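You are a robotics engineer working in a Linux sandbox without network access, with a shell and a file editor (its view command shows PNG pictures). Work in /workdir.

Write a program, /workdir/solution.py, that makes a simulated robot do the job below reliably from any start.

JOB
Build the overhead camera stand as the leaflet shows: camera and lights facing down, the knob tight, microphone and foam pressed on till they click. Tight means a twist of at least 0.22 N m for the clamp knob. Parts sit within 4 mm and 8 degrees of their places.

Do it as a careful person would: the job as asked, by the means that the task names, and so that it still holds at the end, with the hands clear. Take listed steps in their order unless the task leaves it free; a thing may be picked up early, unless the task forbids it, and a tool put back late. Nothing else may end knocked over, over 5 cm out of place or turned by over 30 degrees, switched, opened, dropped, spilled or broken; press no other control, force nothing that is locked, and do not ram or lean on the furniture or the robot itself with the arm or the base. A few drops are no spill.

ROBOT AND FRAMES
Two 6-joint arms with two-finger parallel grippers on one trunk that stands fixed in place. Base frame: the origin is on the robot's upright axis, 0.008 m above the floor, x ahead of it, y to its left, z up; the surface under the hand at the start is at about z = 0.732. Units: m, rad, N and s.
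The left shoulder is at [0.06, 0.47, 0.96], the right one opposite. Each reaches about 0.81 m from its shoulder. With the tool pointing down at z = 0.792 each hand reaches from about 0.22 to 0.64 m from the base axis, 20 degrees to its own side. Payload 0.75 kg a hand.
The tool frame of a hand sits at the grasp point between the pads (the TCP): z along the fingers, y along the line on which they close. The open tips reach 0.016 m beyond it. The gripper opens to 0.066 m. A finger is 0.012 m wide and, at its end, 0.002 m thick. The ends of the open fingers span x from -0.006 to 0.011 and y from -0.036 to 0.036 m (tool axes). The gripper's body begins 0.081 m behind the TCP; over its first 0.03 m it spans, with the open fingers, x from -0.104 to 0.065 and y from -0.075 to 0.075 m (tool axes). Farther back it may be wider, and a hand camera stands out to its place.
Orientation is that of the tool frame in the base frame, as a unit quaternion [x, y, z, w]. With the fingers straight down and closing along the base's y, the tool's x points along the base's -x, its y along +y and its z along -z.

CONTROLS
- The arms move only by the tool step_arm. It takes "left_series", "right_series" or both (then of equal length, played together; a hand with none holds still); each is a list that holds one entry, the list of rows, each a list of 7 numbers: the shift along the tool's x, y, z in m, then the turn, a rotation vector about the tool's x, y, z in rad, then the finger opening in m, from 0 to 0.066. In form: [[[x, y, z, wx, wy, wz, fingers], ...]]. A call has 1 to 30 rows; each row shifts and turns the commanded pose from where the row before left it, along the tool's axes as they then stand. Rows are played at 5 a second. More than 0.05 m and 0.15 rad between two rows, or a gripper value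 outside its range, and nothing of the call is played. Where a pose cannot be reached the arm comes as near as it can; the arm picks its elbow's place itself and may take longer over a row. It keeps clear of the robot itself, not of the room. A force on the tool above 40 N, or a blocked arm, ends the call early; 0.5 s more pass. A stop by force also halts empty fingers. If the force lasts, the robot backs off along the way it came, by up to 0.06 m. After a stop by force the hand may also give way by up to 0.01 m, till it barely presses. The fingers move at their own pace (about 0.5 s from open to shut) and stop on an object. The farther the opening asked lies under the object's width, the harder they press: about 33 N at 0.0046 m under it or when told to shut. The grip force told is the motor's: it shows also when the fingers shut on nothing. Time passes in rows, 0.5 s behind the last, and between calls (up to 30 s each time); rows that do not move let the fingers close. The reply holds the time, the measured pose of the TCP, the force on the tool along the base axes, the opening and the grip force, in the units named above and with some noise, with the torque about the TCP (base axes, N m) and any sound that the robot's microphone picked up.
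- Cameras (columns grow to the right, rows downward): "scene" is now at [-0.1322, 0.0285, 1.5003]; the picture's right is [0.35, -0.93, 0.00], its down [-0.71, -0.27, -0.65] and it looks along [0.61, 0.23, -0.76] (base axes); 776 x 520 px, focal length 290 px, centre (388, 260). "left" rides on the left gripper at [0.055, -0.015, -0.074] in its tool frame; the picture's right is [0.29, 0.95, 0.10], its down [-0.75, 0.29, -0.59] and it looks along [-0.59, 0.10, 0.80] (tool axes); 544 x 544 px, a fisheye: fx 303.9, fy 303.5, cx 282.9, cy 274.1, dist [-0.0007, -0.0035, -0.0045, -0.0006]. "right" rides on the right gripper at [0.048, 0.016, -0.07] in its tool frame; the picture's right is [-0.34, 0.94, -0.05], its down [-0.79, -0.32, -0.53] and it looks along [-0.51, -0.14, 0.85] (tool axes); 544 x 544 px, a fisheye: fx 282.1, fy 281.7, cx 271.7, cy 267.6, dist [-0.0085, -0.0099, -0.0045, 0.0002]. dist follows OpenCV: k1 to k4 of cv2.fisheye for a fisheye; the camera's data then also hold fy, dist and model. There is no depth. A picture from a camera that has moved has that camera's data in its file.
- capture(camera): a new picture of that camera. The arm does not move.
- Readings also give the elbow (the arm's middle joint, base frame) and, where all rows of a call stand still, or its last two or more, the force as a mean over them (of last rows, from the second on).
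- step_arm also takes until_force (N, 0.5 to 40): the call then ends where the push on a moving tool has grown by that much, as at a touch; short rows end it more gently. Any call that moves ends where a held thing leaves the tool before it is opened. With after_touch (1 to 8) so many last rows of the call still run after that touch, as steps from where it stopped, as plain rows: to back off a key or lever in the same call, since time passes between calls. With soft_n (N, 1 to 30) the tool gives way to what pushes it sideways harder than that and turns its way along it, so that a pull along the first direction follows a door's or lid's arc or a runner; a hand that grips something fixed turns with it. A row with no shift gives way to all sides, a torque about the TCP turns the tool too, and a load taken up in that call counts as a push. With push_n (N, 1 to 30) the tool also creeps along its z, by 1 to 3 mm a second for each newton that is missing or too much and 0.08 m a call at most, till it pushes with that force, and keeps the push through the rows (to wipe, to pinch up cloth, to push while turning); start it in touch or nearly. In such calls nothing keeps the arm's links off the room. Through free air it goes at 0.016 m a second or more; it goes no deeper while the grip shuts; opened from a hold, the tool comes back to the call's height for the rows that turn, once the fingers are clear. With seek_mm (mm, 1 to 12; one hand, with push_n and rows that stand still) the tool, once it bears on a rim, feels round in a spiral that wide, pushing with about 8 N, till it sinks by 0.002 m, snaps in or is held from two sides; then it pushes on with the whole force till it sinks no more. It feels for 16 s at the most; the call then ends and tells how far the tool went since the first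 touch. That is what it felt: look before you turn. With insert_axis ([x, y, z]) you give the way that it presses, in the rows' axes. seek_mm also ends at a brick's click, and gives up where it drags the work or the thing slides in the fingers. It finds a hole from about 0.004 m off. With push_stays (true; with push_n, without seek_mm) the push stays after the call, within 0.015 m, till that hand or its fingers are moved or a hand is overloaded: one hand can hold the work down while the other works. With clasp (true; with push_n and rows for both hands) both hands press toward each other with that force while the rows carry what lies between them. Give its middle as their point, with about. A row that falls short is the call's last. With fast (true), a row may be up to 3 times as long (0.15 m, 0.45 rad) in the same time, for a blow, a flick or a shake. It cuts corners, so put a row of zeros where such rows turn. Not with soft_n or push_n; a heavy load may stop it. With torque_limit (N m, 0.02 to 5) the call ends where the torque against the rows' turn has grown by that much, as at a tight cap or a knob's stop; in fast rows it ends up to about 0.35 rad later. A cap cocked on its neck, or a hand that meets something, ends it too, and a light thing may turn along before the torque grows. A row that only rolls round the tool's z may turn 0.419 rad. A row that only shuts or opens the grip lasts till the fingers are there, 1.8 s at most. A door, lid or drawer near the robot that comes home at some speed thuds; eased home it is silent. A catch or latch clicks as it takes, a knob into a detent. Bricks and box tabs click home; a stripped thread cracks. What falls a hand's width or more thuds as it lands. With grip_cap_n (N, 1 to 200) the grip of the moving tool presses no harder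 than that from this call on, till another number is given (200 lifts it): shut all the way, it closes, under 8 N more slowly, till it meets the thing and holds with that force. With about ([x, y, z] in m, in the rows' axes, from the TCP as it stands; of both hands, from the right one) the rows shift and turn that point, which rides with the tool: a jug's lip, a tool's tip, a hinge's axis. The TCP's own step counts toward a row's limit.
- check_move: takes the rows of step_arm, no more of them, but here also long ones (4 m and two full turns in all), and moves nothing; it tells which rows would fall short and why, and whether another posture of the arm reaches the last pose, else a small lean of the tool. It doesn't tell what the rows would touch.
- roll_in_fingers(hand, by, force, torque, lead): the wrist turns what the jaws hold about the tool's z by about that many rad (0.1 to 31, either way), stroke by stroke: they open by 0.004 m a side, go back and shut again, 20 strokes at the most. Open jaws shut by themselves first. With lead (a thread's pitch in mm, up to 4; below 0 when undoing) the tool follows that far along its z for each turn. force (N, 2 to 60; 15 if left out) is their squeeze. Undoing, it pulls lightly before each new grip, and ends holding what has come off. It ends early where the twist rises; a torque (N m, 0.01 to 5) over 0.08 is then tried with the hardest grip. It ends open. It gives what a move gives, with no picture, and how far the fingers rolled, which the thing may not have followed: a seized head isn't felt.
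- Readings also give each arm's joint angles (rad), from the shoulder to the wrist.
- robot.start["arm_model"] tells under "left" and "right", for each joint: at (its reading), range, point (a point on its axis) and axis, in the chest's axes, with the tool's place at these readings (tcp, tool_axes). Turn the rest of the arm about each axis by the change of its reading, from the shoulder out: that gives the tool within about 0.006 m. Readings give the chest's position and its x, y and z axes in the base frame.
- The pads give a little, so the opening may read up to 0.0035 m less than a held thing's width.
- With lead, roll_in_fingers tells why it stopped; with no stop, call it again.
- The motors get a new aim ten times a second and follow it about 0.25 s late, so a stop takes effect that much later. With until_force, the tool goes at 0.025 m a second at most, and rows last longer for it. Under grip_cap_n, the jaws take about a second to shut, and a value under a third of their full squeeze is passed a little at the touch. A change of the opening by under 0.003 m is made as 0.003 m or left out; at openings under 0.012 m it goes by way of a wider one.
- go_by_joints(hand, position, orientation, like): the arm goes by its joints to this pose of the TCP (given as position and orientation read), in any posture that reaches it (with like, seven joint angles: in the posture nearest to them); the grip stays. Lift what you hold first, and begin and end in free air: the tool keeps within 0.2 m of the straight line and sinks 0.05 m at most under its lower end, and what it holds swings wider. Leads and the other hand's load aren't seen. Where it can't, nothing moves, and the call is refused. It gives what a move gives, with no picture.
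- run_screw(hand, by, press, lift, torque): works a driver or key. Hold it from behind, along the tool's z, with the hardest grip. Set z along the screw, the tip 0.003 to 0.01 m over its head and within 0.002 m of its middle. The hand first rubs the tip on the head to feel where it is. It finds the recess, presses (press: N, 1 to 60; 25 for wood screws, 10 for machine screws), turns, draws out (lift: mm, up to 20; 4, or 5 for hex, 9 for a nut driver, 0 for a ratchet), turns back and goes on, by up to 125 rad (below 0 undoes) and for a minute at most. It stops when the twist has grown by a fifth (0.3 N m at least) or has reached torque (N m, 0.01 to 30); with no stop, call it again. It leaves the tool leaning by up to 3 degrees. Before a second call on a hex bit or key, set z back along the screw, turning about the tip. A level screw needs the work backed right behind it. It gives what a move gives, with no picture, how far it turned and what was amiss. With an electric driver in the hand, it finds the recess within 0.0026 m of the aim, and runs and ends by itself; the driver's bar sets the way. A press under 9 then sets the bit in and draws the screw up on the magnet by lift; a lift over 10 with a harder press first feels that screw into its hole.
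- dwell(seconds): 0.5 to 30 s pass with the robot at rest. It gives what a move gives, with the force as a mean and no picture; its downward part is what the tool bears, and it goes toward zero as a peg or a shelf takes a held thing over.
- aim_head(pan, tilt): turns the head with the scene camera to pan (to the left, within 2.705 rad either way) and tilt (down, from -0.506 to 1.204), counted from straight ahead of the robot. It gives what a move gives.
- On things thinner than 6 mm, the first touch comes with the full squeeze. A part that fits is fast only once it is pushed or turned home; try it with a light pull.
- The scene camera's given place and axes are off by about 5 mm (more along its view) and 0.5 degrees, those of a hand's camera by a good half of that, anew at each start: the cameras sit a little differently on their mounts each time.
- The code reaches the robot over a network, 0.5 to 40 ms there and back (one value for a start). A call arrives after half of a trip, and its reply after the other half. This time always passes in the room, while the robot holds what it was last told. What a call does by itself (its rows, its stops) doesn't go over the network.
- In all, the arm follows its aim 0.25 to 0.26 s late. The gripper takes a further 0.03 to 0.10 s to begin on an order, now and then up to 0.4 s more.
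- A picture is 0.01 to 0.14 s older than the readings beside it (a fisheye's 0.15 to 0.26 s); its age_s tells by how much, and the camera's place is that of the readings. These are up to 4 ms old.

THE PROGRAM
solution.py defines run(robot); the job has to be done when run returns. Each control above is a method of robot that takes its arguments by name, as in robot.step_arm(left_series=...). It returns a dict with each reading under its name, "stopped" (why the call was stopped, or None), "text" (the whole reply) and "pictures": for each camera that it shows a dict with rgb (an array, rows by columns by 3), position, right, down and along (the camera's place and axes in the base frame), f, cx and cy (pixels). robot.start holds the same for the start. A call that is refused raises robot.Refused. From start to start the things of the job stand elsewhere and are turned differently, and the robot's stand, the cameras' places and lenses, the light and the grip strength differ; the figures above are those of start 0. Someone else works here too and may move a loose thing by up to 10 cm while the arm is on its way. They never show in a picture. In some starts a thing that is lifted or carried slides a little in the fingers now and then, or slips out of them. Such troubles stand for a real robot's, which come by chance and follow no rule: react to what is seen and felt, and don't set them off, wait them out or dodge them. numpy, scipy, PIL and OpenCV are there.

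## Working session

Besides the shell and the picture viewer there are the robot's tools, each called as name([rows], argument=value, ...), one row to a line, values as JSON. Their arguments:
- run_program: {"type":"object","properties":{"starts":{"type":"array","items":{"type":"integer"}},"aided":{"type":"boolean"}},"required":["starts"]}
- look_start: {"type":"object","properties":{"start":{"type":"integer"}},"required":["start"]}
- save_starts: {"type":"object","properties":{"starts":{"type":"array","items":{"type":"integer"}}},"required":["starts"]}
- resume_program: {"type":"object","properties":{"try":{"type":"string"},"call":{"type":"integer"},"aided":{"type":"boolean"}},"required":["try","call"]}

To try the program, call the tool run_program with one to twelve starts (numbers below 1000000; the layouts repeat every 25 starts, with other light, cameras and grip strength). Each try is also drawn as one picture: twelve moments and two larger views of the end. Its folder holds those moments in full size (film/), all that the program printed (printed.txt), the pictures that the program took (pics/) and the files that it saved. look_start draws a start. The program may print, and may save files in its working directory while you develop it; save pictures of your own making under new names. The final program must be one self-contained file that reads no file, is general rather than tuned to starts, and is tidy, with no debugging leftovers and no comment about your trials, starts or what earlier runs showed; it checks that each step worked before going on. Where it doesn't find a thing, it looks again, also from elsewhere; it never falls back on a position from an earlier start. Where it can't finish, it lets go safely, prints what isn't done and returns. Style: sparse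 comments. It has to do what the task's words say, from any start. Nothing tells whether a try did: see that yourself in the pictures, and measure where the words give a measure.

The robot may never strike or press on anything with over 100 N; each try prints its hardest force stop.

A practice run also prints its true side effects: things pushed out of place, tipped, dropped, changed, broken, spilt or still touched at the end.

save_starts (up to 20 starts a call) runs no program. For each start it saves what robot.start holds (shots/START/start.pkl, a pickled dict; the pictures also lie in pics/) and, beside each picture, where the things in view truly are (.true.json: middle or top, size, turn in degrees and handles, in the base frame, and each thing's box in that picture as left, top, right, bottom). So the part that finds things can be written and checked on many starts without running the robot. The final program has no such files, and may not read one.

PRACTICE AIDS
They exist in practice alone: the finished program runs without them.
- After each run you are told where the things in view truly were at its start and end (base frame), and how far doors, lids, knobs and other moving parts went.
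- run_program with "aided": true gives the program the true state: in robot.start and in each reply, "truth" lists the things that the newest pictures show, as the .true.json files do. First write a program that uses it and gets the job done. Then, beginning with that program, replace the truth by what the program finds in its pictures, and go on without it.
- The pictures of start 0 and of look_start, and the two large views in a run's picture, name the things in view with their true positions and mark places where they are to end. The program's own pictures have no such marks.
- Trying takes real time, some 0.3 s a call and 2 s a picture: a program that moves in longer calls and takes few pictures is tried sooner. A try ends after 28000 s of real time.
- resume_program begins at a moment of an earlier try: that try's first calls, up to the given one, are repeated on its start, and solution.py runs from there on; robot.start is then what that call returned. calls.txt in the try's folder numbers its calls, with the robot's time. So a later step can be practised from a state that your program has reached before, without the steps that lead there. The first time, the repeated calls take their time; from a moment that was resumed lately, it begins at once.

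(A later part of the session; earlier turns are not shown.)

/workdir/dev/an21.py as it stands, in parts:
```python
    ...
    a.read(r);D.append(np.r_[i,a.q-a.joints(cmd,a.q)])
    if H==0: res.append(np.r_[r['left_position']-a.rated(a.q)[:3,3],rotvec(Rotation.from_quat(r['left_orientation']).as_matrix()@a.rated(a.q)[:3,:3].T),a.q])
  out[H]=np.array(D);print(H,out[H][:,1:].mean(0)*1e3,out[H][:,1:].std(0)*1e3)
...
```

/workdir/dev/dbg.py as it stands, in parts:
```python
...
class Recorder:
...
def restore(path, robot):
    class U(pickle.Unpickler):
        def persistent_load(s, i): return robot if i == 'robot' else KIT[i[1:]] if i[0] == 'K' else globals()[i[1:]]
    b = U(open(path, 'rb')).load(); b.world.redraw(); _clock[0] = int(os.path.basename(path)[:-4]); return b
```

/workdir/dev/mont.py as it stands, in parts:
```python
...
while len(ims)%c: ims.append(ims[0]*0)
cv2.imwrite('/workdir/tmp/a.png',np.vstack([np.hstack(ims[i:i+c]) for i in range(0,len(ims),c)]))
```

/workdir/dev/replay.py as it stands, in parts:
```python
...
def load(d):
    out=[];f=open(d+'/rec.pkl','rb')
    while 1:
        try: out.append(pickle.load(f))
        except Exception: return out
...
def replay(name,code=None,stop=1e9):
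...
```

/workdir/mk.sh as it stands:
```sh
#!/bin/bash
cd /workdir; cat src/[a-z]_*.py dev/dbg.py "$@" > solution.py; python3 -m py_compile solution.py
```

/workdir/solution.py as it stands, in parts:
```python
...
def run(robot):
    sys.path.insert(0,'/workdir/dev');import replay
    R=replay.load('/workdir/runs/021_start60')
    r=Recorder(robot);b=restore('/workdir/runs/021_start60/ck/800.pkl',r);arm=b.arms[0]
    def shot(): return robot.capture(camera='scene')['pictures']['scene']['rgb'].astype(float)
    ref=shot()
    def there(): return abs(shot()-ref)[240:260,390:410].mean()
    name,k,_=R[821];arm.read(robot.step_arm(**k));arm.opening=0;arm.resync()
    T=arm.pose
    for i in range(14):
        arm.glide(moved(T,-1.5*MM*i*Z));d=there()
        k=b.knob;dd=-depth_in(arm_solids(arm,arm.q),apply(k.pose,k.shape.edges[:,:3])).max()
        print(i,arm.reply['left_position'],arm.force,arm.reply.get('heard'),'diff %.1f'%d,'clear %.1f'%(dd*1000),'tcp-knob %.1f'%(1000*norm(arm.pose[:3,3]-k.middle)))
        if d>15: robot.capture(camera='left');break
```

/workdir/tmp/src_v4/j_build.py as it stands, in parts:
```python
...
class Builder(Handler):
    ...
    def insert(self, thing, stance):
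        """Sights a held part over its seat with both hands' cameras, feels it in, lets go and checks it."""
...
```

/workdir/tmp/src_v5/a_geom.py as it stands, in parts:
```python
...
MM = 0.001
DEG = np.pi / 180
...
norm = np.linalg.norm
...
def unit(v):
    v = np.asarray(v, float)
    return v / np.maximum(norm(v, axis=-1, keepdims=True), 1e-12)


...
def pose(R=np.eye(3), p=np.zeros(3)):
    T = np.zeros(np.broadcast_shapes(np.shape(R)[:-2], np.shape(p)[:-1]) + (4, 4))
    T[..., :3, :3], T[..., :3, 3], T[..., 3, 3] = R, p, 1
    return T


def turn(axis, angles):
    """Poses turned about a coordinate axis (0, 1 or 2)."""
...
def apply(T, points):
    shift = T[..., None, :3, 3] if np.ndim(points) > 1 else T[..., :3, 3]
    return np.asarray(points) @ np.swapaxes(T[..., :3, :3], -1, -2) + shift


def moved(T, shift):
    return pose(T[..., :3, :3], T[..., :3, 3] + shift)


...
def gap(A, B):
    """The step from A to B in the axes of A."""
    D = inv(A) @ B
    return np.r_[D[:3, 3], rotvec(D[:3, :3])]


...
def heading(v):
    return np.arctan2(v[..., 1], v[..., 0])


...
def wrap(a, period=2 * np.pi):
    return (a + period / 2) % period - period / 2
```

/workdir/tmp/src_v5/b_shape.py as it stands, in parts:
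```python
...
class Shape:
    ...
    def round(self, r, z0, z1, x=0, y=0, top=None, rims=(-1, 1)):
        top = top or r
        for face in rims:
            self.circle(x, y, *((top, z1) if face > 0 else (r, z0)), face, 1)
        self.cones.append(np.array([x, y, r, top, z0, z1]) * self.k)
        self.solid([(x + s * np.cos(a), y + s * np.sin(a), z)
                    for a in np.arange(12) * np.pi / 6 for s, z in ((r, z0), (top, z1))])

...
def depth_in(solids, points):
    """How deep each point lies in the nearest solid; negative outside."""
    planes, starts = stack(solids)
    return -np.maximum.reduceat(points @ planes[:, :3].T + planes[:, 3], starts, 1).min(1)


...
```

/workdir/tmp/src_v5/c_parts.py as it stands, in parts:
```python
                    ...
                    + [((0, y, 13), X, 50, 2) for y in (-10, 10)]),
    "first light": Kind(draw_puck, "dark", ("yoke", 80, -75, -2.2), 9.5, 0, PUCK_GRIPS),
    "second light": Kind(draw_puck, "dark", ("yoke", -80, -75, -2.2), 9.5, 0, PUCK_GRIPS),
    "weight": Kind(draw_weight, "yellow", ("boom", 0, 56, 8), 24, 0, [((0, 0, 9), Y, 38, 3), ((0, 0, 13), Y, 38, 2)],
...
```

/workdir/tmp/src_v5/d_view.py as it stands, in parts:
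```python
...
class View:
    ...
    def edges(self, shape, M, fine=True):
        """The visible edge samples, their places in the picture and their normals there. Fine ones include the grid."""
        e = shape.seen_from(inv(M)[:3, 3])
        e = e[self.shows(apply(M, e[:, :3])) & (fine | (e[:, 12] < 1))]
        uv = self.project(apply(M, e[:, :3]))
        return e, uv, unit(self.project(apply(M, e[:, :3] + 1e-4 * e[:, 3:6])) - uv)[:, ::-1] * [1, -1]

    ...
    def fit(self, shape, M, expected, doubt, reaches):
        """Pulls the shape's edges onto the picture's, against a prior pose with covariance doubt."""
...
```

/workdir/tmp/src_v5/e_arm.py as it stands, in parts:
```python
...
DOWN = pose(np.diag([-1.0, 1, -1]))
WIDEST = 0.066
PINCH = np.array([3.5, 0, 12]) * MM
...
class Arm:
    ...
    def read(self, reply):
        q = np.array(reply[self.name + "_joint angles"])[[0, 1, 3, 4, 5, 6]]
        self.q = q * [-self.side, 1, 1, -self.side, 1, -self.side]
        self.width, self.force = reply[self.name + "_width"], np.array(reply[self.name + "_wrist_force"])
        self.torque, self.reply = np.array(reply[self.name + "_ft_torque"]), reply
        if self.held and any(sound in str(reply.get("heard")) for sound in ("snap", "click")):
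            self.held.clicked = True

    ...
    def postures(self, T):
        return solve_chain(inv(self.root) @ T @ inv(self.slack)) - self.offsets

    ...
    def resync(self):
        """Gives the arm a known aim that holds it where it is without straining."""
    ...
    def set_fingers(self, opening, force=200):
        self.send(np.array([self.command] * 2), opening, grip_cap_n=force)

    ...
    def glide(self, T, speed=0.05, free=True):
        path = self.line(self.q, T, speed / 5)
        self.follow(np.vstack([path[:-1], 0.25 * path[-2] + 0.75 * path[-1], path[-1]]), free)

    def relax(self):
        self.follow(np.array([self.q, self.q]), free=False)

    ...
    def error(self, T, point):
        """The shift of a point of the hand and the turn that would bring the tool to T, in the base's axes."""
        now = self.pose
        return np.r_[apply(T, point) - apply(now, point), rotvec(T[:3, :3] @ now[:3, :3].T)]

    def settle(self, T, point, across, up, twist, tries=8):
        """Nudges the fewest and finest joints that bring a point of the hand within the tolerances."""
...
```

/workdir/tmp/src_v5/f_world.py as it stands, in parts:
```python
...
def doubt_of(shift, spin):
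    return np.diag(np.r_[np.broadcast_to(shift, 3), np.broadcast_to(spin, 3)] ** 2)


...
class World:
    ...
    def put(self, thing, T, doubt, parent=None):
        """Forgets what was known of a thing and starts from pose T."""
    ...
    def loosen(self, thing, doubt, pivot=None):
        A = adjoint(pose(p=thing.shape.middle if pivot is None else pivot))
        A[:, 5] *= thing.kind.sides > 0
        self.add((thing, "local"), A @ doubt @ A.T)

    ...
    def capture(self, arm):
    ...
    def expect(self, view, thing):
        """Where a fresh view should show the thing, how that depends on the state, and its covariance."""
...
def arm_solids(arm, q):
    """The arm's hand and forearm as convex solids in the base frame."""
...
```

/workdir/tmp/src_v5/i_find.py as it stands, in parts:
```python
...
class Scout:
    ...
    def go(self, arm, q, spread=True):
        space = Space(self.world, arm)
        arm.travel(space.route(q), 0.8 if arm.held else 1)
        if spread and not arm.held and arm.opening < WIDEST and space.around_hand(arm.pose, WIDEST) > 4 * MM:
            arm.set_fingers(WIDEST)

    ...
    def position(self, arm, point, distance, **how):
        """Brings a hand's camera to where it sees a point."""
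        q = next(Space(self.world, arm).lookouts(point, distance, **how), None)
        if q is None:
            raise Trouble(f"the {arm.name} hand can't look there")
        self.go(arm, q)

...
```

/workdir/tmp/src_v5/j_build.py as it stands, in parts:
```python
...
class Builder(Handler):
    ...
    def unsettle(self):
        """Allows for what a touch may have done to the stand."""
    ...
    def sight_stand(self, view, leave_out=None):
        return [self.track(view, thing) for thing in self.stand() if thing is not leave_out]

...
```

resume_program(try="021_start60", call=820)

```text
start 60: the program ran to its end; ended at 1300 s after 30 calls; force stops 0; side effects: stand weight is still touched; picture: runs/023_start60/film.png
truly, at the start (base frame, m): stand base middle [0.432, -0.025, 0.781], turned -175.0 degrees; post middle [0.592, -0.024, 0.759], turned -39.0 degrees; lamp yoke middle [0.658, 0.292, 0.763], turned -178.0 degrees; spacer block middle [0.476, 0.293, 0.756], turned -101.0 degrees; boom middle [0.484, -0.269, 0.768], turned 139.0 degrees; washer middle [0.477, 0.194, 0.757], turned -58.0 degrees; counterweight middle [0.404, 0.281, 0.758], turned 119.0 degrees; camera middle [0.408, -0.39, 0.763], turned 42.0 degrees; puck light middle [0.312, 0.141, 0.755], turned -123.0 degrees; puck light middle [0.331, 0.36, 0.755], turned -3.0 degrees; spare battery middle [0.623, -0.289, 0.758], turned 58.0 degrees; clamp knob middle [0.631, 0.079, 0.759], turned -120.0 degrees; microphone middle [0.401, -0.242, 0.758], turned -174.0 degrees; foam windshield middle [0.63, -0.182, 0.761], turned -73.0 degrees; painting t-shirt middle [0.531, -0.776, 0.767], its own corners (two of the hem, then the upper outer ends) [[0.548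, -0.785, 0.743], [0.517, -0.725, 0.743], [0.496, -0.688, 0.747], [0.593, -0.852, 0.742]], the middle of its top edge [0.535, -0.661, 0.743], 24% lying open
truly, at the end (base frame, m): stand base middle [0.432, -0.024, 0.781], turned -174.0 degrees; post middle [0.438, -0.082, 0.866], turned -85.0 degrees; lamp yoke middle [0.435, -0.043, 0.913], turned -175.0 degrees; spacer block middle [0.438, -0.083, 0.93], turned -85.0 degrees; boom middle [0.435, -0.057, 0.952], turned -175.0 degrees; washer middle [0.437, -0.083, 0.959], turned -159.0 degrees; counterweight middle [0.441, -0.131, 0.975], turned 118.0 degrees; camera middle [0.408, -0.39, 0.763], turned 42.0 degrees; puck light middle [0.558, -0.092, 0.768], turned -103.0 degrees; puck light middle [0.394, -0.151, 0.768], turned -101.0 degrees; spare battery middle [0.38, -0.088, 0.772], turned -174.0 degrees; clamp knob middle [0.438, -0.083, 0.97], turned 164.0 degrees; microphone middle [0.401, -0.242, 0.758], turned -177.0 degrees; foam windshield middle [0.63, -0.181, 0.761], turned -73.0 degrees; camera stand board middle [0.504, -0.029, 0.75], turned -92.0 degrees; camera stand leaflet middle [0.803, -0.054, 0.87], turned -102.0 degrees
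0 [0.4452, -0.1139, 1.012] [-0.4 -0.5 -1. ] None diff 4.1 clear 24.2 tcp-knob 54.4
1 [0.4455, -0.1131, 1.0071] [ 3.6 -3.4 -0.7] None diff 4.0 clear 19.0 tcp-knob 50.3
2 [0.4458, -0.1132, 1.0072] [ 3.5 -3.7 -0.2] None diff 4.0 clear 19.1 tcp-knob 50.3
3 [0.4459, -0.1135, 1.0044] [ 5.8 -6.7 -1. ] None diff 4.2 clear 15.9 tcp-knob 48.0
4 [0.4433, -0.1145, 1.0023] [ 2.7 -2.4 -2.6] None diff 4.2 clear 15.1 tcp-knob 48.1
5 [0.446, -0.1135, 1.0047] [ 0.3 -0.9 -1.6] None diff 4.1 clear 17.0 tcp-knob 48.8
6 [0.4446, -0.1144, 1.0013] [ 5.3 -4.4 -0.8] None diff 4.2 clear 14.9 tcp-knob 48.2
7 [0.4456, -0.1142, 1.0002] [ 7.4 -8.2 -0.8] None diff 4.4 clear 13.0 tcp-knob 46.4
8 [0.444, -0.114, 0.9985] [ 3.  -2.  -1.9] None diff 4.4 clear 12.3 tcp-knob 46.0
9 [0.4441, -0.1142, 0.9994] [ 1.  -0.7 -0.7] None diff 4.2 clear 13.3 tcp-knob 46.8
10 [0.4458, -0.1147, 0.9968] [ 3.7 -4.8 -0.4] None diff 5.9 clear 10.7 tcp-knob 45.4
11 [0.4456, -0.1143, 0.9968] [ 5.5 -6.5  0. ] None diff 5.5 clear 10.2 tcp-knob 45.0
12 [0.4452, -0.1155, 0.9965] [-2.2  1.4  1.1] thud, thud diff 24.3 clear 10.5 tcp-knob 45.6
```

```bash
cd /workdir; cat runs/023_start60/printed.txt
```

```text
0 [0.4452, -0.1139, 1.012] [-0.4 -0.5 -1. ] None diff 4.1 clear 24.2 tcp-knob 54.4
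1 [0.4455, -0.1131, 1.0071] [ 3.6 -3.4 -0.7] None diff 4.0 clear 19.0 tcp-knob 50.3
2 [0.4458, -0.1132, 1.0072] [ 3.5 -3.7 -0.2] None diff 4.0 clear 19.1 tcp-knob 50.3
3 [0.4459, -0.1135, 1.0044] [ 5.8 -6.7 -1. ] None diff 4.2 clear 15.9 tcp-knob 48.0
4 [0.4433, -0.1145, 1.0023] [ 2.7 -2.4 -2.6] None diff 4.2 clear 15.1 tcp-knob 48.1
5 [0.446, -0.1135, 1.0047] [ 0.3 -0.9 -1.6] None diff 4.1 clear 17.0 tcp-knob 48.8
6 [0.4446, -0.1144, 1.0013] [ 5.3 -4.4 -0.8] None diff 4.2 clear 14.9 tcp-knob 48.2
7 [0.4456, -0.1142, 1.0002] [ 7.4 -8.2 -0.8] None diff 4.4 clear 13.0 tcp-knob 46.4
8 [0.444, -0.114, 0.9985] [ 3.  -2.  -1.9] None diff 4.4 clear 12.3 tcp-knob 46.0
9 [0.4441, -0.1142, 0.9994] [ 1.  -0.7 -0.7] None diff 4.2 clear 13.3 tcp-knob 46.8
10 [0.4458, -0.1147, 0.9968] [ 3.7 -4.8 -0.4] None diff 5.9 clear 10.7 tcp-knob 45.4
11 [0.4456, -0.1143, 0.9968] [ 5.5 -6.5  0. ] None diff 5.5 clear 10.2 tcp-knob 45.0
12 [0.4452, -0.1155, 0.9965] [-2.2  1.4  1.1] thud, thud diff 24.3 clear 10.5 tcp-knob 45.6
```

```bash
cd /workdir && for d in runs/021_start*; do echo -n "${d##*start}: $(grep ' strokes ' $d/log.txt | tail -1 | cut -d' ' -f3-) "; grep ' twists ' $d/log.txt | tail -2 | sed 's/  */ /g' | cut -d' ' -f3- | tr '\n' '|'; echo; done
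```

```text
51: right 30 25 0.0919 (0 1 4 -4 0 0 2) F [-2.9 -6.7 0.6]|0.0936 (0 0 0 -4 4 23 28 43) F [-3.3 -7.0 1.5]|
53: right 40 18 0.09606 (0 1 -1 3 12 16) F [-3.6 -6.6 -0.7]|0.0962 (0 36 46) F [7.8 5.7 -0.6]|
55: left 40 15 0.0933 (0 -4 -3 20 26 32) F [-7.2 4.6 0.1]|0.09492 (0 33 24 9 48) F [-5.0 2.5 -0.3]|
56: left 40 14 0.08796 (0 0 1 10 16) F [-6.9 4.0 0.0]|0.08838 (0 34 26 11 41) F [-6.0 3.6 0.4]|
58: left 0 60 0.08788 (0 0 -2 -1 -5 -1 0 1 -2 0 -2 5 0 3 0 -1) F [-3.5 2.3 2.9]|0.09331 (0 0 -2 0 3 0 -1 3 4 2 21 14 41) F [8.1 -4.2 1.9]|
59: right 40 16 0.08065 (0 4 1 2 2) F [-3.9 -5.7 2.1]|0.08461 (0 7 14 44) F [-2.7 -4.3 0.3]|
60: right 0 60 0.08592 (0 1 3 0 0 -1 2 0 0 2 0 2 3 3 3 -1) F [1.6 1.4 4.5]|0.09053 (0 1 -2 0 0 0 5 31 39 48) F [3.9 2.5 2.0]|
63: right 30 24 0.09146 (0 4 -3 -3 5 2 4) F [-3.8 -7.5 0.2]|0.09449 (0 4 16 18 21 28 39 48) F [0.1 -1.6 0.5]|
69: right 40 17 0.09048 (0 0 0 2 24) F [-5.7 -8.3 0.6]|0.09052 (0 47) F [6.5 3.3 -0.2]|
70: right 40 15 0.09993 (0 0 -2 13 24) F [-4.7 -8.4 -0.8]|0.1008 (0 44) F [7.2 5.4 0.8]|
72: left 0 60 0.08694 (0 0 -1 1 0 2 -1 1 0 0 0 2 2 0 -1 0) F [4.3 -3.4 6.5]|0.08724 (0 0 -1 10 30 45) F [-3.1 2.3 -0.7]|
73:  
```

```bash
cd /workdir && cat > dev/x1.py <<'E'
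def run(robot):
    sys.path.insert(0,'/workdir/dev');import replay
    R=replay.load('/workdir/runs/021_start60')
    r=Recorder(robot);b=restore('/workdir/runs/021_start60/ck/800.pkl',r);left,arm=b.arms
    for a in b.arms: a.read(R[819][2])
    left.opening=0;arm.resync()
    def shot(): return robot.capture(camera='scene')['pictures']['scene']['rgb'].astype(float)
    def there(): return abs(shot()-ref)[240:260,390:410].mean()
    boom=b.things['boom']
    arm.set_fingers(0.0)
    def aim(h): return pose(p=apply(boom.pose,np.array([0,56,31.3])*MM*b.world.scale)+h*Z)@turn(2,0.8)@turn(1,-0.2)@DOWN@pose(p=-np.array([3.5,0,16])*MM)
    b.go(arm,arm.postures(aim(0.02))[0],spread=False)
    b.unsettle();print(b.sight_stand(b.world.capture(arm)))
    ref=shot()
    for h in (8,4,2,1,0,-1,-2,-3,-4,-5,-6,-8,-10,5):
        arm.glide(aim(h*MM),free=h>1);d=there()
        print(h,arm.error(aim(0),PINCH)[:3]*1000,arm.force,arm.reply.get('heard'),'diff %.1f'%d)
        if d>15: break
    robot.capture(camera='right')
E
./mk.sh dev/x1.py
```

```text
(no output)
```

resume_program(try="021_start60", call=820)

```text
start 60: the program ran to its end; ended at 1301 s after 35 calls; force stops 0; side effects: stand weight is still touched; picture: runs/024_start60/film.png
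truly, at the start (base frame, m): stand base middle [0.432, -0.025, 0.781], turned -175.0 degrees; post middle [0.592, -0.024, 0.759], turned -39.0 degrees; lamp yoke middle [0.658, 0.292, 0.763], turned -178.0 degrees; spacer block middle [0.476, 0.293, 0.756], turned -101.0 degrees; boom middle [0.484, -0.269, 0.768], turned 139.0 degrees; washer middle [0.477, 0.194, 0.757], turned -58.0 degrees; counterweight middle [0.404, 0.281, 0.758], turned 119.0 degrees; camera middle [0.408, -0.39, 0.763], turned 42.0 degrees; puck light middle [0.312, 0.141, 0.755], turned -123.0 degrees; puck light middle [0.331, 0.36, 0.755], turned -3.0 degrees; spare battery middle [0.623, -0.289, 0.758], turned 58.0 degrees; clamp knob middle [0.631, 0.079, 0.759], turned -120.0 degrees; microphone middle [0.401, -0.242, 0.758], turned -174.0 degrees; foam windshield middle [0.63, -0.182, 0.761], turned -73.0 degrees; painting t-shirt middle [0.531, -0.776, 0.767], its own corners (two of the hem, then the upper outer ends) [[0.548, -0.785, 0.743], [0.517, -0.725, 0.743], [0.496, -0.688, 0.747], [0.593, -0.852, 0.742]], the middle of its top edge [0.535, -0.661, 0.743], 24% lying open
truly, at the end (base frame, m): stand base middle [0.432, -0.024, 0.781], turned -174.0 degrees; post middle [0.438, -0.081, 0.866], turned -84.0 degrees; lamp yoke middle [0.434, -0.042, 0.913], turned -175.0 degrees; spacer block middle [0.438, -0.081, 0.93], turned -85.0 degrees; boom middle [0.435, -0.055, 0.952], turned -175.0 degrees; washer middle [0.437, -0.081, 0.959], turned -159.0 degrees; counterweight middle [0.404, 0.281, 0.777], turned 115.0 degrees; camera middle [0.408, -0.39, 0.763], turned 42.0 degrees; puck light middle [0.507, -0.003, 0.913], turned -58.0 degrees; puck light middle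 [0.356, -0.017, 0.913], turned -162.0 degrees; spare battery middle [0.38, -0.088, 0.772], turned -174.0 degrees; clamp knob middle [0.438, -0.08, 0.97], turned 163.0 degrees; microphone middle [0.401, -0.242, 0.758], turned -177.0 degrees; foam windshield middle [0.63, -0.181, 0.761], turned -73.0 degrees; camera stand board middle [0.504, -0.029, 0.75], turned -92.0 degrees; camera stand leaflet middle [0.803, -0.054, 0.87], turned -102.0 degrees
[True, True, True, True, True, None, True, True, True, None]
8 [-0.58  -0.475 -9.624] [1.4 0.  2. ] None diff 1.2
4 [ 0.317  0.341 -3.134] [0.9 1.1 1.4] None diff 1.2
2 [ 0.293  0.34  -1.684] [0.6 0.5 0.9] None diff 1.2
1 [ 0.293  0.34  -1.684] [-3.9 -4.2  0.9] None diff 1.5
0 [-0.46   0.236 -0.785] [ 0.3 -1.1  4.6] None diff 4.4
-1 [-0.46   0.236 -0.785] [ 0.6 -1.   5.4] None diff 5.2
-2 [-0.86   0.692 -0.795] [ 1.2 -1.4  5.3] None diff 4.6
-3 [-1.496  0.157 -0.951] [ 1.4 -1.3  6.5] None diff 5.5
-4 [-1.886  0.617 -0.943] [ 1.8 -0.7  6.5] None diff 7.7
-5 [-2.507  0.1   -1.681] [ 0.5 -1.9 12.1] None diff 9.6
-6 [-1.814  0.69  -0.923] [-2.9 -3.5  9.3] None diff 9.0
-8 [-2.359  0.248 -0.701] [-1.2 -3.3 11.3] None diff 9.7
-10 [-2.434  0.19  -0.729] [ 0.8 -1.9 13.9] None diff 10.3
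5 [ 0.712  0.919 -4.192] [-4.1 -3.4 -1. ] None diff 2.5
```

```bash
cd /workdir && cat > dev/x1.py <<'E'
def run(robot):
    sys.path.insert(0,'/workdir/dev');import replay
    R=replay.load('/workdir/runs/021_start60')
    r=Recorder(robot);b=restore('/workdir/runs/021_start60/ck/800.pkl',r);arm,right=b.arms
    def shot(): return robot.capture(camera='scene')['pictures']['scene']['rgb'].astype(float)
    ref=shot()
    def there(): return abs(shot()-ref)[240:260,390:410].mean()
    name,k,_=R[821];arm.read(robot.step_arm(**k));arm.opening=0;arm.resync()
    for n in (825,826): right.read(getattr(robot,R[n][0])(**R[n][1]))
    T=arm.pose;k=b.knob;toward=unit((k.middle-arm.pinch)*[1,1,0])
    def rep(tag):
        d=there();dd=-depth_in(arm_solids(arm,arm.q),apply(k.pose,k.shape.edges[:,:3])).max()
        print(tag,arm.reply['left_position'],arm.force,arm.reply.get('heard'),'diff %.1f'%d,'clear %.1f'%(dd*1000),'tcp-knob %.1f'%(1000*norm(arm.pose[:3,3]-k.middle)))
    ref=shot()
    for i in (3,6,9,12,15,18,21,0):
        arm.glide(moved(T,i*MM*toward-8*MM*Z));rep('side %d'%i)
    for i in range(7,15):
        arm.glide(moved(T,-1.5*MM*i*Z));robot.capture(camera='right');rep('down %d'%i)
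E
./mk.sh dev/x1.py
```

```text
(no output)
```

resume_program(try="021_start60", call=820)

```text
start 60: the program ran to its end; ended at 1310 s after 46 calls; force stops 0; side effects: stand weight is still touched; picture: runs/025_start60/film.png
truly, at the start (base frame, m): stand base middle [0.432, -0.025, 0.781], turned -175.0 degrees; post middle [0.592, -0.024, 0.759], turned -39.0 degrees; lamp yoke middle [0.658, 0.292, 0.763], turned -178.0 degrees; spacer block middle [0.476, 0.293, 0.756], turned -101.0 degrees; boom middle [0.484, -0.269, 0.768], turned 139.0 degrees; washer middle [0.477, 0.194, 0.757], turned -58.0 degrees; counterweight middle [0.404, 0.281, 0.758], turned 119.0 degrees; camera middle [0.408, -0.39, 0.763], turned 42.0 degrees; puck light middle [0.312, 0.141, 0.755], turned -123.0 degrees; puck light middle [0.331, 0.36, 0.755], turned -3.0 degrees; spare battery middle [0.623, -0.289, 0.758], turned 58.0 degrees; clamp knob middle [0.631, 0.079, 0.759], turned -120.0 degrees; microphone middle [0.401, -0.242, 0.758], turned -174.0 degrees; foam windshield middle [0.63, -0.182, 0.761], turned -73.0 degrees; painting t-shirt middle [0.531, -0.776, 0.767], its own corners (two of the hem, then the upper outer ends) [[0.548, -0.785, 0.743], [0.517, -0.725, 0.743], [0.496, -0.688, 0.747], [0.593, -0.852, 0.742]], the middle of its top edge [0.535, -0.661, 0.743], 24% lying open
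truly, at the end (base frame, m): stand base middle [0.433, -0.02, 0.781], turned -176.0 degrees; post middle [0.438, -0.078, 0.866], turned -86.0 degrees; lamp yoke middle [0.435, -0.039, 0.913], turned -176.0 degrees; spacer block middle [0.438, -0.078, 0.93], turned -88.0 degrees; boom middle [0.437, -0.052, 0.952], turned -178.0 degrees; washer middle [0.438, -0.078, 0.959], turned -162.0 degrees; counterweight middle [0.44, -0.13, 0.97], turned 119.0 degrees; camera middle [0.408, -0.389, 0.763], turned 42.0 degrees; puck light middle [0.546, -0.103, 0.768], turned 87.0 degrees; puck light middle [0.778, 0.174, 0.76], turned -50.0 degrees; spare battery middle [0.379, -0.083, 0.772], turned -176.0 degrees; clamp knob middle [0.438, -0.078, 0.97], turned 166.0 degrees; microphone middle [0.402, -0.241, 0.758], turned -178.0 degrees; foam windshield middle [0.631, -0.181, 0.761], turned -73.0 degrees; camera stand board middle [0.505, -0.029, 0.75], turned -92.0 degrees; camera stand leaflet middle [0.805, -0.055, 0.87], turned -101.0 degrees
side 3 [0.4451, -0.1109, 1.0005] [ 7.6 -7.2 -1.2] None diff 1.2 clear 11.9 tcp-knob 43.7
side 6 [0.4449, -0.1088, 1.0021] [ 6.9 -8.2 -0.6] None diff 1.1 clear 12.8 tcp-knob 43.4
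side 9 [0.4454, -0.1059, 1.0032] [ 6.1 -7.6 -0.8] None diff 1.1 clear 12.5 tcp-knob 41.9
side 12 [0.4444, -0.102, 1.0031] [ 6.7 -7.6  0.1] None diff 1.2 clear 9.2 tcp-knob 37.7
side 15 [0.4441, -0.1, 1.0045] [ 6.1 -6.8 -1.1] None diff 1.2 clear 9.8 tcp-knob 37.1
side 18 [0.4437, -0.097, 1.0036] [ 7.6 -7.3 -0.6] None diff 1.5 clear 8.8 tcp-knob 35.7
side 21 [0.4427, -0.0959, 1.0031] [ 6.9 -8.4 -1.4] None diff 8.3 clear 6.7 tcp-knob 33.6
side 0 [0.445, -0.1135, 1.0034] [-6.2  7.5 -2.8] thud, thud, thud, thud diff 25.9 clear 15.6 tcp-knob 47.5
down 7 [0.4435, -0.1143, 1.006] [ 2.1 -0.9 -2.6] None diff 25.9 clear 17.6 tcp-knob 49.6
down 8 [0.4442, -0.1153, 1.0029] [ 7.9 -8.1 -0.2] None diff 25.8 clear 15.4 tcp-knob 48.5
down 9 [0.4445, -0.1154, 1.0023] [ 4.6 -4.9 -1.1] None diff 25.8 clear 15.7 tcp-knob 48.8
down 10 [0.4452, -0.1164, 1.0014] [ 6.5 -7.1 -1.5] None diff 25.9 clear 14.9 tcp-knob 48.9
down 11 [0.4446, -0.1152, 0.9992] [ 7.3 -6.9 -1.1] None diff 25.7 clear 12.9 tcp-knob 47.0
down 12 [0.4443, -0.1148, 0.9951] [-4.2  5.4 -1.7] None diff 25.6 clear 9.8 tcp-knob 44.8
down 13 [0.4449, -0.1146, 0.9937] [-3.2  3.3 -1.4] None diff 26.3 clear 8.4 tcp-knob 43.9
down 14 [0.4449, -0.1146, 0.99] [-5.8  6.9 -2. ] None diff 26.3 clear 7.6 tcp-knob 42.6
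```

```bash
cd /workdir && cat > dev/x1.py <<'E'
def run(robot):
    sys.path.insert(0,'/workdir/dev');import replay
    R=replay.load('/workdir/runs/021_start60')
    r=Recorder(robot);b=restore('/workdir/runs/021_start60/ck/800.pkl',r);left,arm=b.arms
    for a in b.arms: a.read(R[819][2])
    left.opening=0;arm.resync()
    def shot(): return robot.capture(camera='scene')['pictures']['scene']['rgb'].astype(float)
    def there(): return abs(shot()-ref)[240:260,390:410].mean()
    boom=b.things['boom']
    arm.set_fingers(0.0)
    def aim(y,z): return pose(p=apply(boom.pose,np.array([0,y,z])*MM*b.world.scale))@turn(2,0.0)@DOWN@pose(p=-np.array([3.5,0,16])*MM)
    b.go(arm,arm.postures(aim(72,50))[0],spread=False)
    b.unsettle();print(b.sight_stand(b.world.capture(arm)))
    ref=shot()
    for y,z in ((72,26),(66,26),(63,26),(61,26),(59,26),(57,26),(55,26),(70,26),(70,55),(30,55),(30,40),(22,40),(19,40),(16,40),(13,40),(10,40),(25,40),(25,55)):
        arm.glide(aim(y,z),free=False);d=there()
        print(y,z,arm.error(aim(y,z),PINCH)[:3]*1000,arm.force,arm.reply.get('heard'),'diff %.1f'%d)
    robot.capture(camera='right')
E
./mk.sh dev/x1.py
```

```text
(no output)
```

resume_program(try="021_start60", call=820)

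```text
start 60: the program ran to its end; ended at 1308 s after 43 calls; force stops 0; side effects: stand weight is still touched; picture: runs/026_start60/film.png
truly, at the start (base frame, m): stand base middle [0.432, -0.025, 0.781], turned -175.0 degrees; post middle [0.592, -0.024, 0.759], turned -39.0 degrees; lamp yoke middle [0.658, 0.292, 0.763], turned -178.0 degrees; spacer block middle [0.476, 0.293, 0.756], turned -101.0 degrees; boom middle [0.484, -0.269, 0.768], turned 139.0 degrees; washer middle [0.477, 0.194, 0.757], turned -58.0 degrees; counterweight middle [0.404, 0.281, 0.758], turned 119.0 degrees; camera middle [0.408, -0.39, 0.763], turned 42.0 degrees; puck light middle [0.312, 0.141, 0.755], turned -123.0 degrees; puck light middle [0.331, 0.36, 0.755], turned -3.0 degrees; spare battery middle [0.623, -0.289, 0.758], turned 58.0 degrees; clamp knob middle [0.631, 0.079, 0.759], turned -120.0 degrees; microphone middle [0.401, -0.242, 0.758], turned -174.0 degrees; foam windshield middle [0.63, -0.182, 0.761], turned -73.0 degrees; painting t-shirt middle [0.531, -0.776, 0.767], its own corners (two of the hem, then the upper outer ends) [[0.548, -0.785, 0.743], [0.517, -0.725, 0.743], [0.496, -0.688, 0.747], [0.593, -0.852, 0.742]], the middle of its top edge [0.535, -0.661, 0.743], 24% lying open
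truly, at the end (base frame, m): stand base middle [0.44, -0.015, 0.781], turned 180.0 degrees; post middle [0.439, -0.073, 0.866], turned -90.0 degrees; lamp yoke middle [0.441, -0.034, 0.913], turned 177.0 degrees; spacer block middle [0.439, -0.073, 0.93], turned -92.0 degrees; boom middle [0.44, -0.047, 0.952], turned 178.0 degrees; counterweight middle [0.404, 0.281, 0.777], turned 115.0 degrees; camera middle [0.408, -0.39, 0.763], turned 42.0 degrees; puck light middle [0.689, -0.055, 0.76], turned 35.0 degrees; puck light middle [0.367, 0.002, 0.919], turned -171.0 degrees; spare battery middle [0.381, -0.074, 0.772], turned 180.0 degrees; clamp knob middle [0.439, -0.073, 0.97], turned 155.0 degrees; microphone middle [0.401, -0.241, 0.758], turned -178.0 degrees; camera stand board middle [0.505, -0.029, 0.75], turned -92.0 degrees; camera stand leaflet middle [0.804, -0.055, 0.87], turned -102.0 degrees
[True, True, True, True, True, None, True, True, None, True]
72 26 [-0.569 -0.247 -1.563] [4.9 5.1 1.4] None diff 1.0
66 26 [0.03  0.451 0.795] [-3.9 -4.6 -1.1] None diff 1.0
63 26 [0.041 1.512 0.982] [-4.2 -4.3 -1.8] None diff 0.9
61 26 [0.904 0.31  0.491] [-5.6 -4.5 -2. ] None diff 1.7
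59 26 [-0.231  1.633  0.606] [-4.1 -5.3 -0.6] None diff 4.7
57 26 [-1.092  2.914  0.011] [-5.7 -6.8 -0.1] None diff 7.4
55 26 [-1.305  4.738 -0.095] [-12.7 -10.5   0. ] None diff 9.2
70 26 [ 0.014 -2.022  0.222] [4.5 4.9 1.6] thud diff 33.1
70 55 [0.687 0.27  0.571] [-0.2 -0.2 -2.4] None diff 33.2
30 55 [ 1.035 -0.971  1.256] [-5.3 -5.6 -3.2] None diff 33.0
30 40 [-0.851 -0.465 -0.457] [5.8 5.8 1.6] None diff 33.0
22 40 [0.235 0.035 1.536] [-5.5 -5.4 -2.5] None diff 32.9
19 40 [ 0.52  -0.306  0.584] [-5.  -5.4 -2.8] None diff 32.9
16 40 [0.864 0.137 0.608] [-5.8 -5.4 -2.5] None diff 32.9
13 40 [0.135 0.261 1.346] [-4.8 -5.1 -1.7] None diff 32.8
10 40 [0.32  0.513 0.744] [-5.7 -6.  -1.8] None diff 32.7
25 40 [-0.079 -1.153  0.128] [4.9 4.7 0.7] None diff 33.3
25 55 [ 0.217 -1.125  0.684] [-6.1 -5.2 -2.1] None diff 33.3
```

```bash
cd /workdir && cat > dev/x1.py <<'E'
def run(robot):
    sys.path.insert(0,'/workdir/dev');import replay
    R=replay.load('/workdir/runs/021_start60')
    r=Recorder(robot);b=restore('/workdir/runs/021_start60/ck/800.pkl',r);left,arm=b.arms
    for a in b.arms: a.read(R[819][2])
    left.opening=0;arm.resync();left.resync()
    boom=b.things['boom'];w=b.things['weight'];b.world.put(w,moved(w.pose,0.02*Z),doubt_of(MM,.01),left)
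    arm.set_fingers(0.0)
    def aim(y,z): return pose(p=apply(boom.pose,np.array([0,y,z])*MM*b.world.scale))@turn(2,0.0)@DOWN@pose(p=-np.array([3.5,0,16])*MM)
    b.go(arm,arm.postures(aim(72,50))[0],spread=False)
    b.position(left,b.things['yoke'].middle,0.17,elevation=10*DEG)
    b.unsettle();b.sight_stand(b.world.capture(arm));b.sight_stand(b.world.capture(left))
    ims=[]
    for y,z in ((72,26),(63,26),(61,26),(60,26),(59,26),(58,26),(57,26),(56,26),(55,26),(56,26),(58,26),(60,26),(63,26),(70,26)):
        arm.glide(aim(y,z),free=False);v=b.world.capture(left);out=[]
        for n in ('base','post','yoke','boom','knob','first light','second light'):
            t=b.things[n];M,_,_=b.world.expect(v,t);m=v.fit(t.shape,M,M,doubt_of([4*MM,4*MM,2*MM],.04),(9,6,3,2))
            out.append('%s %.1f %s'%(n[:4],m.score,(gap(M,m.M)*1000).round().astype(int).tolist()))
        print(y,arm.force,arm.reply.get('heard'),' '.join(out).replace(', ',','))
        ims.append(cv2.resize(v.image[...,::-1].clip(0,255).astype('u1'),(400,400)))
    cv2.imwrite('/workdir/tmp/a.png',np.vstack([np.hstack(ims[i:i+4]) for i in (2,6,10)]))
E
./mk.sh dev/x1.py
```

```text
(no output)
```

resume_program(try="021_start60", call=820)

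```text
start 60: the program ran to its end; ended at 1309 s after 37 calls; force stops 0; side effects: stand weight is still touched; picture: runs/027_start60/film.png
truly, at the start (base frame, m): stand base middle [0.432, -0.025, 0.781], turned -175.0 degrees; post middle [0.592, -0.024, 0.759], turned -39.0 degrees; lamp yoke middle [0.658, 0.292, 0.763], turned -178.0 degrees; spacer block middle [0.476, 0.293, 0.756], turned -101.0 degrees; boom middle [0.484, -0.269, 0.768], turned 139.0 degrees; washer middle [0.477, 0.194, 0.757], turned -58.0 degrees; counterweight middle [0.404, 0.281, 0.758], turned 119.0 degrees; camera middle [0.408, -0.39, 0.763], turned 42.0 degrees; puck light middle [0.312, 0.141, 0.755], turned -123.0 degrees; puck light middle [0.331, 0.36, 0.755], turned -3.0 degrees; spare battery middle [0.623, -0.289, 0.758], turned 58.0 degrees; clamp knob middle [0.631, 0.079, 0.759], turned -120.0 degrees; microphone middle [0.401, -0.242, 0.758], turned -174.0 degrees; foam windshield middle [0.63, -0.182, 0.761], turned -73.0 degrees; painting t-shirt middle [0.531, -0.776, 0.767], its own corners (two of the hem, then the upper outer ends) [[0.548, -0.785, 0.743], [0.517, -0.725, 0.743], [0.496, -0.688, 0.747], [0.593, -0.852, 0.742]], the middle of its top edge [0.535, -0.661, 0.743], 24% lying open
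truly, at the end (base frame, m): stand base middle [0.433, -0.02, 0.781], turned -175.0 degrees; post middle [0.438, -0.078, 0.866], turned -85.0 degrees; lamp yoke middle [0.434, -0.038, 0.913], turned -174.0 degrees; spacer block middle [0.438, -0.078, 0.93], turned -85.0 degrees; boom middle [0.437, -0.052, 0.952], turned -179.0 degrees; washer middle [0.437, -0.078, 0.959], turned -161.0 degrees; counterweight middle [0.419, 0.082, 0.91], turned 131.0 degrees; camera middle [0.408, -0.39, 0.763], turned 42.0 degrees; puck light middle [0.664, -0.203, 0.763], turned 155.0 degrees; puck light middle [0.502, 0.13, 0.762], turned -152.0 degrees; spare battery middle [0.38, -0.083, 0.772], turned -175.0 degrees; clamp knob middle [0.438, -0.077, 0.97], turned 162.0 degrees; microphone middle [0.401, -0.241, 0.758], turned -178.0 degrees; foam windshield middle [0.63, -0.215, 0.761], turned -119.0 degrees; camera stand board middle [0.504, -0.029, 0.75], turned -92.0 degrees; camera stand leaflet middle [0.803, -0.054, 0.87], turned -102.0 degrees
co 0.0 [0,1,0,-3,0,0]
61 [-5.  -4.2 -0.9] None base 0.8 [0,0,0,2,4,0] post 0.8 [1,-1,0,4,-4,5] yoke 0.6 [0,-3,1,-3,-1,-13] boom 0.6 [1,0,0,1,-1,-3] knob 0.7 [1,0,0,-6,-14,-10] firs 0.5 [0,2,0,-6,18,1] seco 0.0 [0,1,1,-3,0,0]
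60 [-5.1 -5.8 -0.3] None base 0.8 [0,-1,1,1,5,0] post 0.6 [1,-1,0,8,-6,6] yoke 0.6 [0,-3,1,1,-6,-15] boom 0.6 [0,-1,0,2,-3,2] knob 0.7 [1,-1,0,-6,-14,-3] firs 0.7 [0,1,-1,-40,9,1] seco 0.0 [0,0,0,-2,0,0]
59 [-6.1 -6.1 -1.7] None base 0.8 [0,0,0,2,5,0] post 0.7 [1,-1,0,8,-8,6] yoke 0.7 [0,-2,1,3,-8,-19] boom 0.6 [-1,-1,0,3,-4,2] knob 0.7 [1,-1,0,-2,-13,-3] firs 0.8 [0,2,0,26,-4,-2] seco 0.0 [0,0,0,-1,0,0]
58 [-4.2 -5.9 -0.9] None base 0.8 [0,-1,0,2,4,0] post 0.7 [1,-1,0,9,-7,6] yoke 0.6 [0,-2,1,3,-10,-21] boom 0.6 [-1,-1,0,3,-6,2] knob 0.7 [1,-2,0,0,-12,-6] firs 0.8 [0,2,0,26,-2,-2] seco 0.0 [0,0,0,-1,0,0]
57 [-5.7 -7.5 -1.5] None base 0.8 [0,0,1,2,5,0] post 0.7 [1,-2,0,13,-11,8] yoke 0.7 [0,-2,1,5,-14,-25] boom 0.6 [-1,-1,0,4,-8,3] knob 0.7 [1,-2,-1,-11,-14,2] firs 0.8 [0,2,0,15,-6,-2] seco 1.0 [0,0,0,0,0,0]
56 [-6.4 -7.7 -1.2] None base 0.8 [0,-1,0,2,5,0] post 0.8 [1,-1,0,10,-12,3] yoke 0.7 [0,-2,1,6,-15,-26] boom 0.6 [-1,-1,0,3,-11,1] knob 0.7 [0,-2,0,7,-10,1] firs 0.8 [-1,2,0,14,-7,-1] seco 1.0 [0,0,0,0,0,0]
55 [-3.2 -5.4  2.5] thud base 0.8 [0,-4,0,1,4,-18] post 0.8 [0,-2,0,17,1,-5] yoke 0.6 [0,-7,1,2,-1,-15] boom 0.5 [3,-2,0,8,10,-19] knob 0.7 [2,-2,0,-4,-9,-23] firs 0.8 [1,0,0,32,5,-1] seco 0.8 [0,-1,0,-2,8,0]
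56 [3.6 0.6 3.5] None base 0.8 [0,-4,0,1,4,-18] post 0.8 [0,-2,0,11,-2,6] yoke 0.6 [0,-7,1,1,0,-11] boom 0.5 [4,-2,0,7,9,-17] knob 0.8 [3,-2,0,-8,-8,-21] firs 0.8 [1,0,0,30,6,-1] seco 0.8 [0,-1,0,-2,8,0]
58 [4.8 4.7 0.7] None base 0.8 [0,-4,0,1,4,-18] post 0.8 [0,-2,0,11,-2,6] yoke 0.6 [0,-7,1,0,-3,-13] boom 0.4 [2,-1,0,8,9,-20] knob 0.8 [1,-1,0,-8,-9,-22] firs 0.9 [1,0,0,40,5,-2] seco 0.9 [0,0,0,-1,3,0]
60 [5.8 5.2 1.7] None base 0.7 [0,-4,1,3,5,-18] post 0.8 [0,-2,0,12,-2,-7] yoke 0.6 [0,-6,1,0,-8,-19] boom 0.5 [1,-2,0,5,5,-24] knob 0.8 [2,-2,0,0,-12,-21] firs 0.2 [-1,-2,-1,-11,-7,0] seco 0.8 [-1,-1,0,-3,7,0]
63 [4.7 5.5 0.3] None base 0.8 [0,-4,0,1,4,-18] post 0.8 [0,-2,0,13,-1,-9] yoke 0.6 [0,-6,1,0,-9,-19] boom 0.5 [0,-2,0,4,6,-8] knob 0.7 [2,-2,0,-4,-15,-13] firs 0.2 [-1,-2,-1,-11,-10,0] seco 0.8 [-1,-1,0,-2,7,0]
70 [4.9 4.4 0.8] None base 0.8 [0,-4,1,1,4,-18] post 0.8 [0,-2,0,14,-1,-7] yoke 0.6 [0,-6,1,1,-8,-18] boom 0.5 [0,-2,0,4,8,-7] knob 0.7 [2,-2,0,6,-11,-13] firs 0.2 [-1,-2,-1,1,-9,0] seco 0.9 [-1,-1,0,-1,5,0]
```

View /workdir/tmp/a.png

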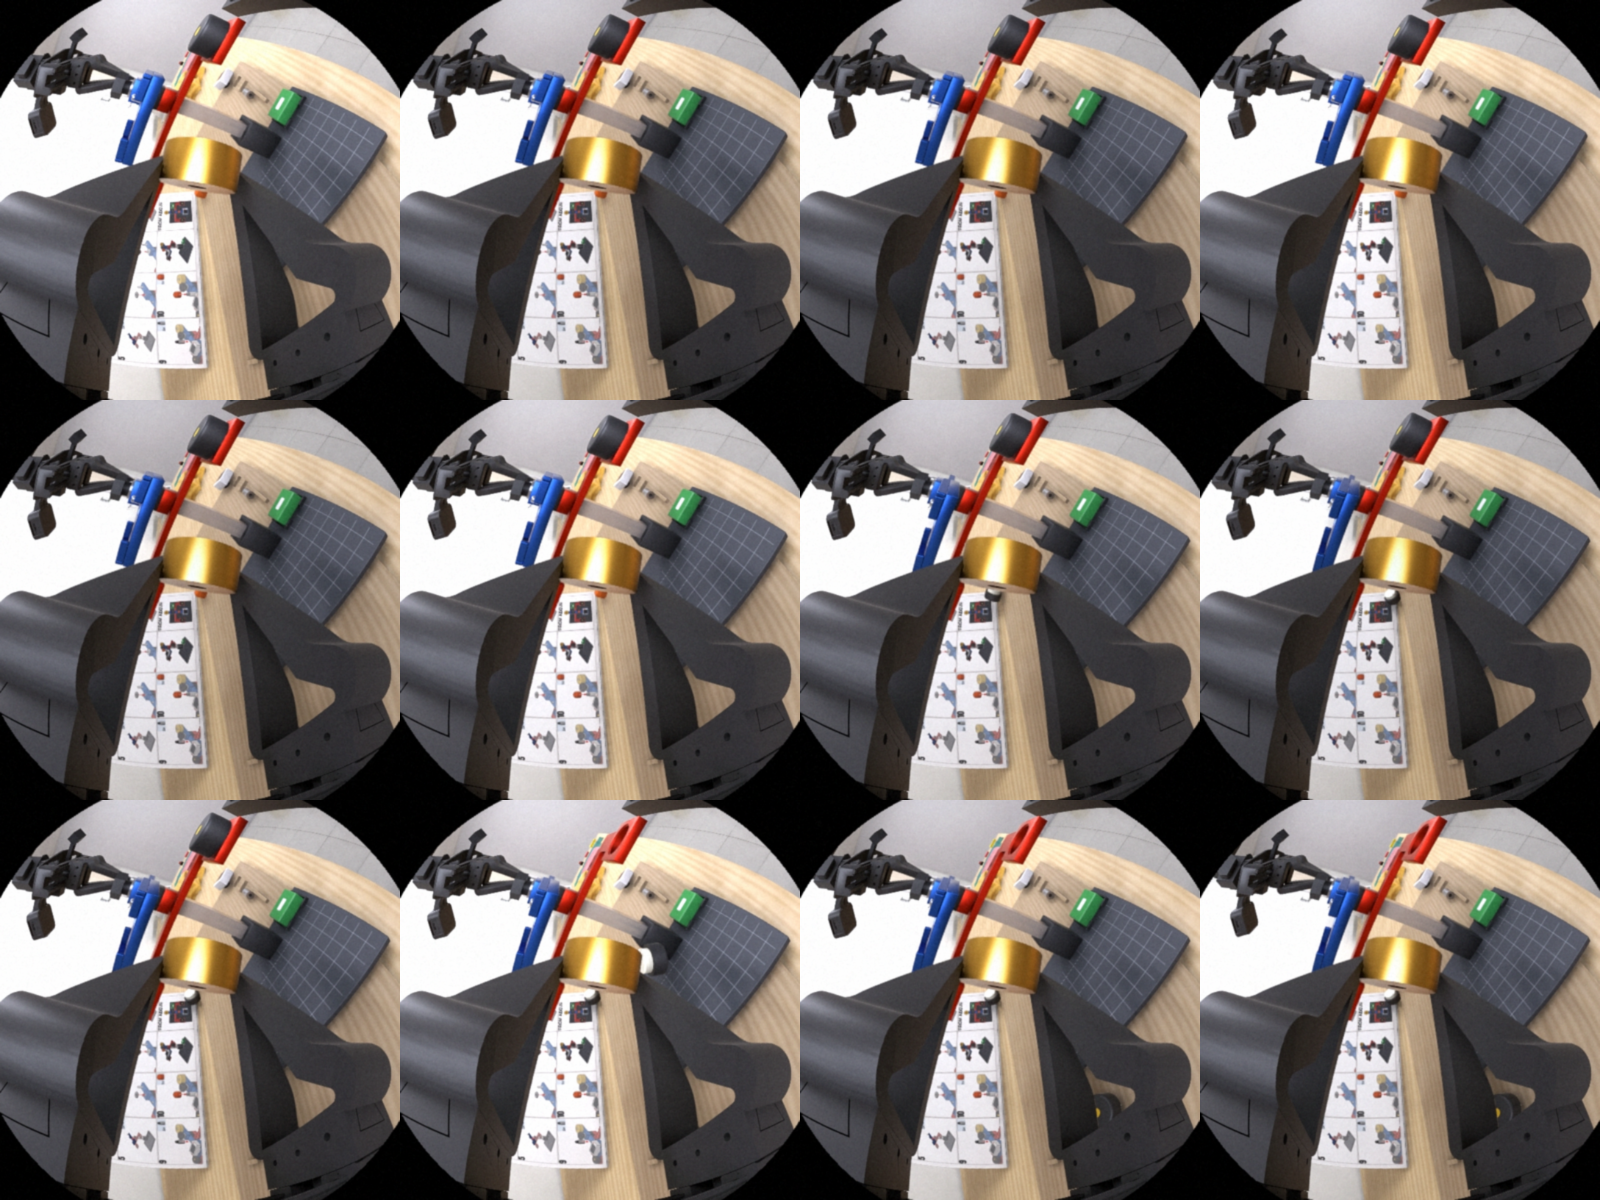

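```bash
cd /workdir && cat > dev/x1.py <<'E'
def run(robot):
    sys.path.insert(0,'/workdir/dev');import replay
    R=replay.load('/workdir/runs/021_start60')
    r=Recorder(robot);b=restore('/workdir/runs/021_start60/ck/800.pkl',r);left,arm=b.arms
    for a in b.arms: a.read(R[819][2])
    left.opening=0;arm.resync();left.resync()
    def shot(): return robot.capture(camera='scene')['pictures']['scene']['rgb'].astype(float)
    def there(): return abs(shot()-ref)[240:260,390:410].mean()
    boom=b.things['boom'];knob=b.knob
    def kaim(yaw,h=0): return pose(p=knob.pose[:3,3]+h*Z)@turn(2,yaw)@pose(p=14*MM*Z)@DOWN@pose(p=-PINCH)
    arm.set_fingers(WIDEST);b.go(arm,arm.postures(kaim(0,0.02))[0]);b.unsettle();v=b.world.capture(arm);b.sight_stand(v)
    y0=wrap(heading(knob.pose[:3,0]),np.pi/3);ref=shot()
    arm.glide(kaim(y0));arm.settle(kaim(y0),PINCH,.5*MM,1.5*MM,.015);arm.set_fingers(0);print(arm.width)
    for d in (.05,.1,.15,.2,.25):
        arm.glide(kaim(y0+d),free=False);print(d,arm.torque,arm.force,arm.reply.get('heard'))
    arm.relax();arm.set_fingers(WIDEST);arm.glide(kaim(y0,0.03));h=heading(knob.pose[:3,0]);b.world.loosen(knob,doubt_of(.001,[.01,.01,.2]));b.unsettle();b.sight_stand(b.world.capture(arm));print('turned',heading(knob.pose[:3,0])-h,there())
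    arm.set_fingers(0.0)
    def aim(y,z): return pose(p=apply(boom.pose,np.array([0,y,z])*MM*b.world.scale))@turn(2,0.0)@DOWN@pose(p=-np.array([3.5,0,16])*MM)
    b.go(arm,arm.postures(aim(72,50))[0],spread=False)
    for y in (72,63,61,59,57,55,53,58,63,57,54,51,56,66):
        arm.glide(aim(y,26),free=False);print(y,arm.force,arm.reply.get('heard'),'%.0f'%there())
E
./mk.sh dev/x1.py
```

```text
(no output)
```

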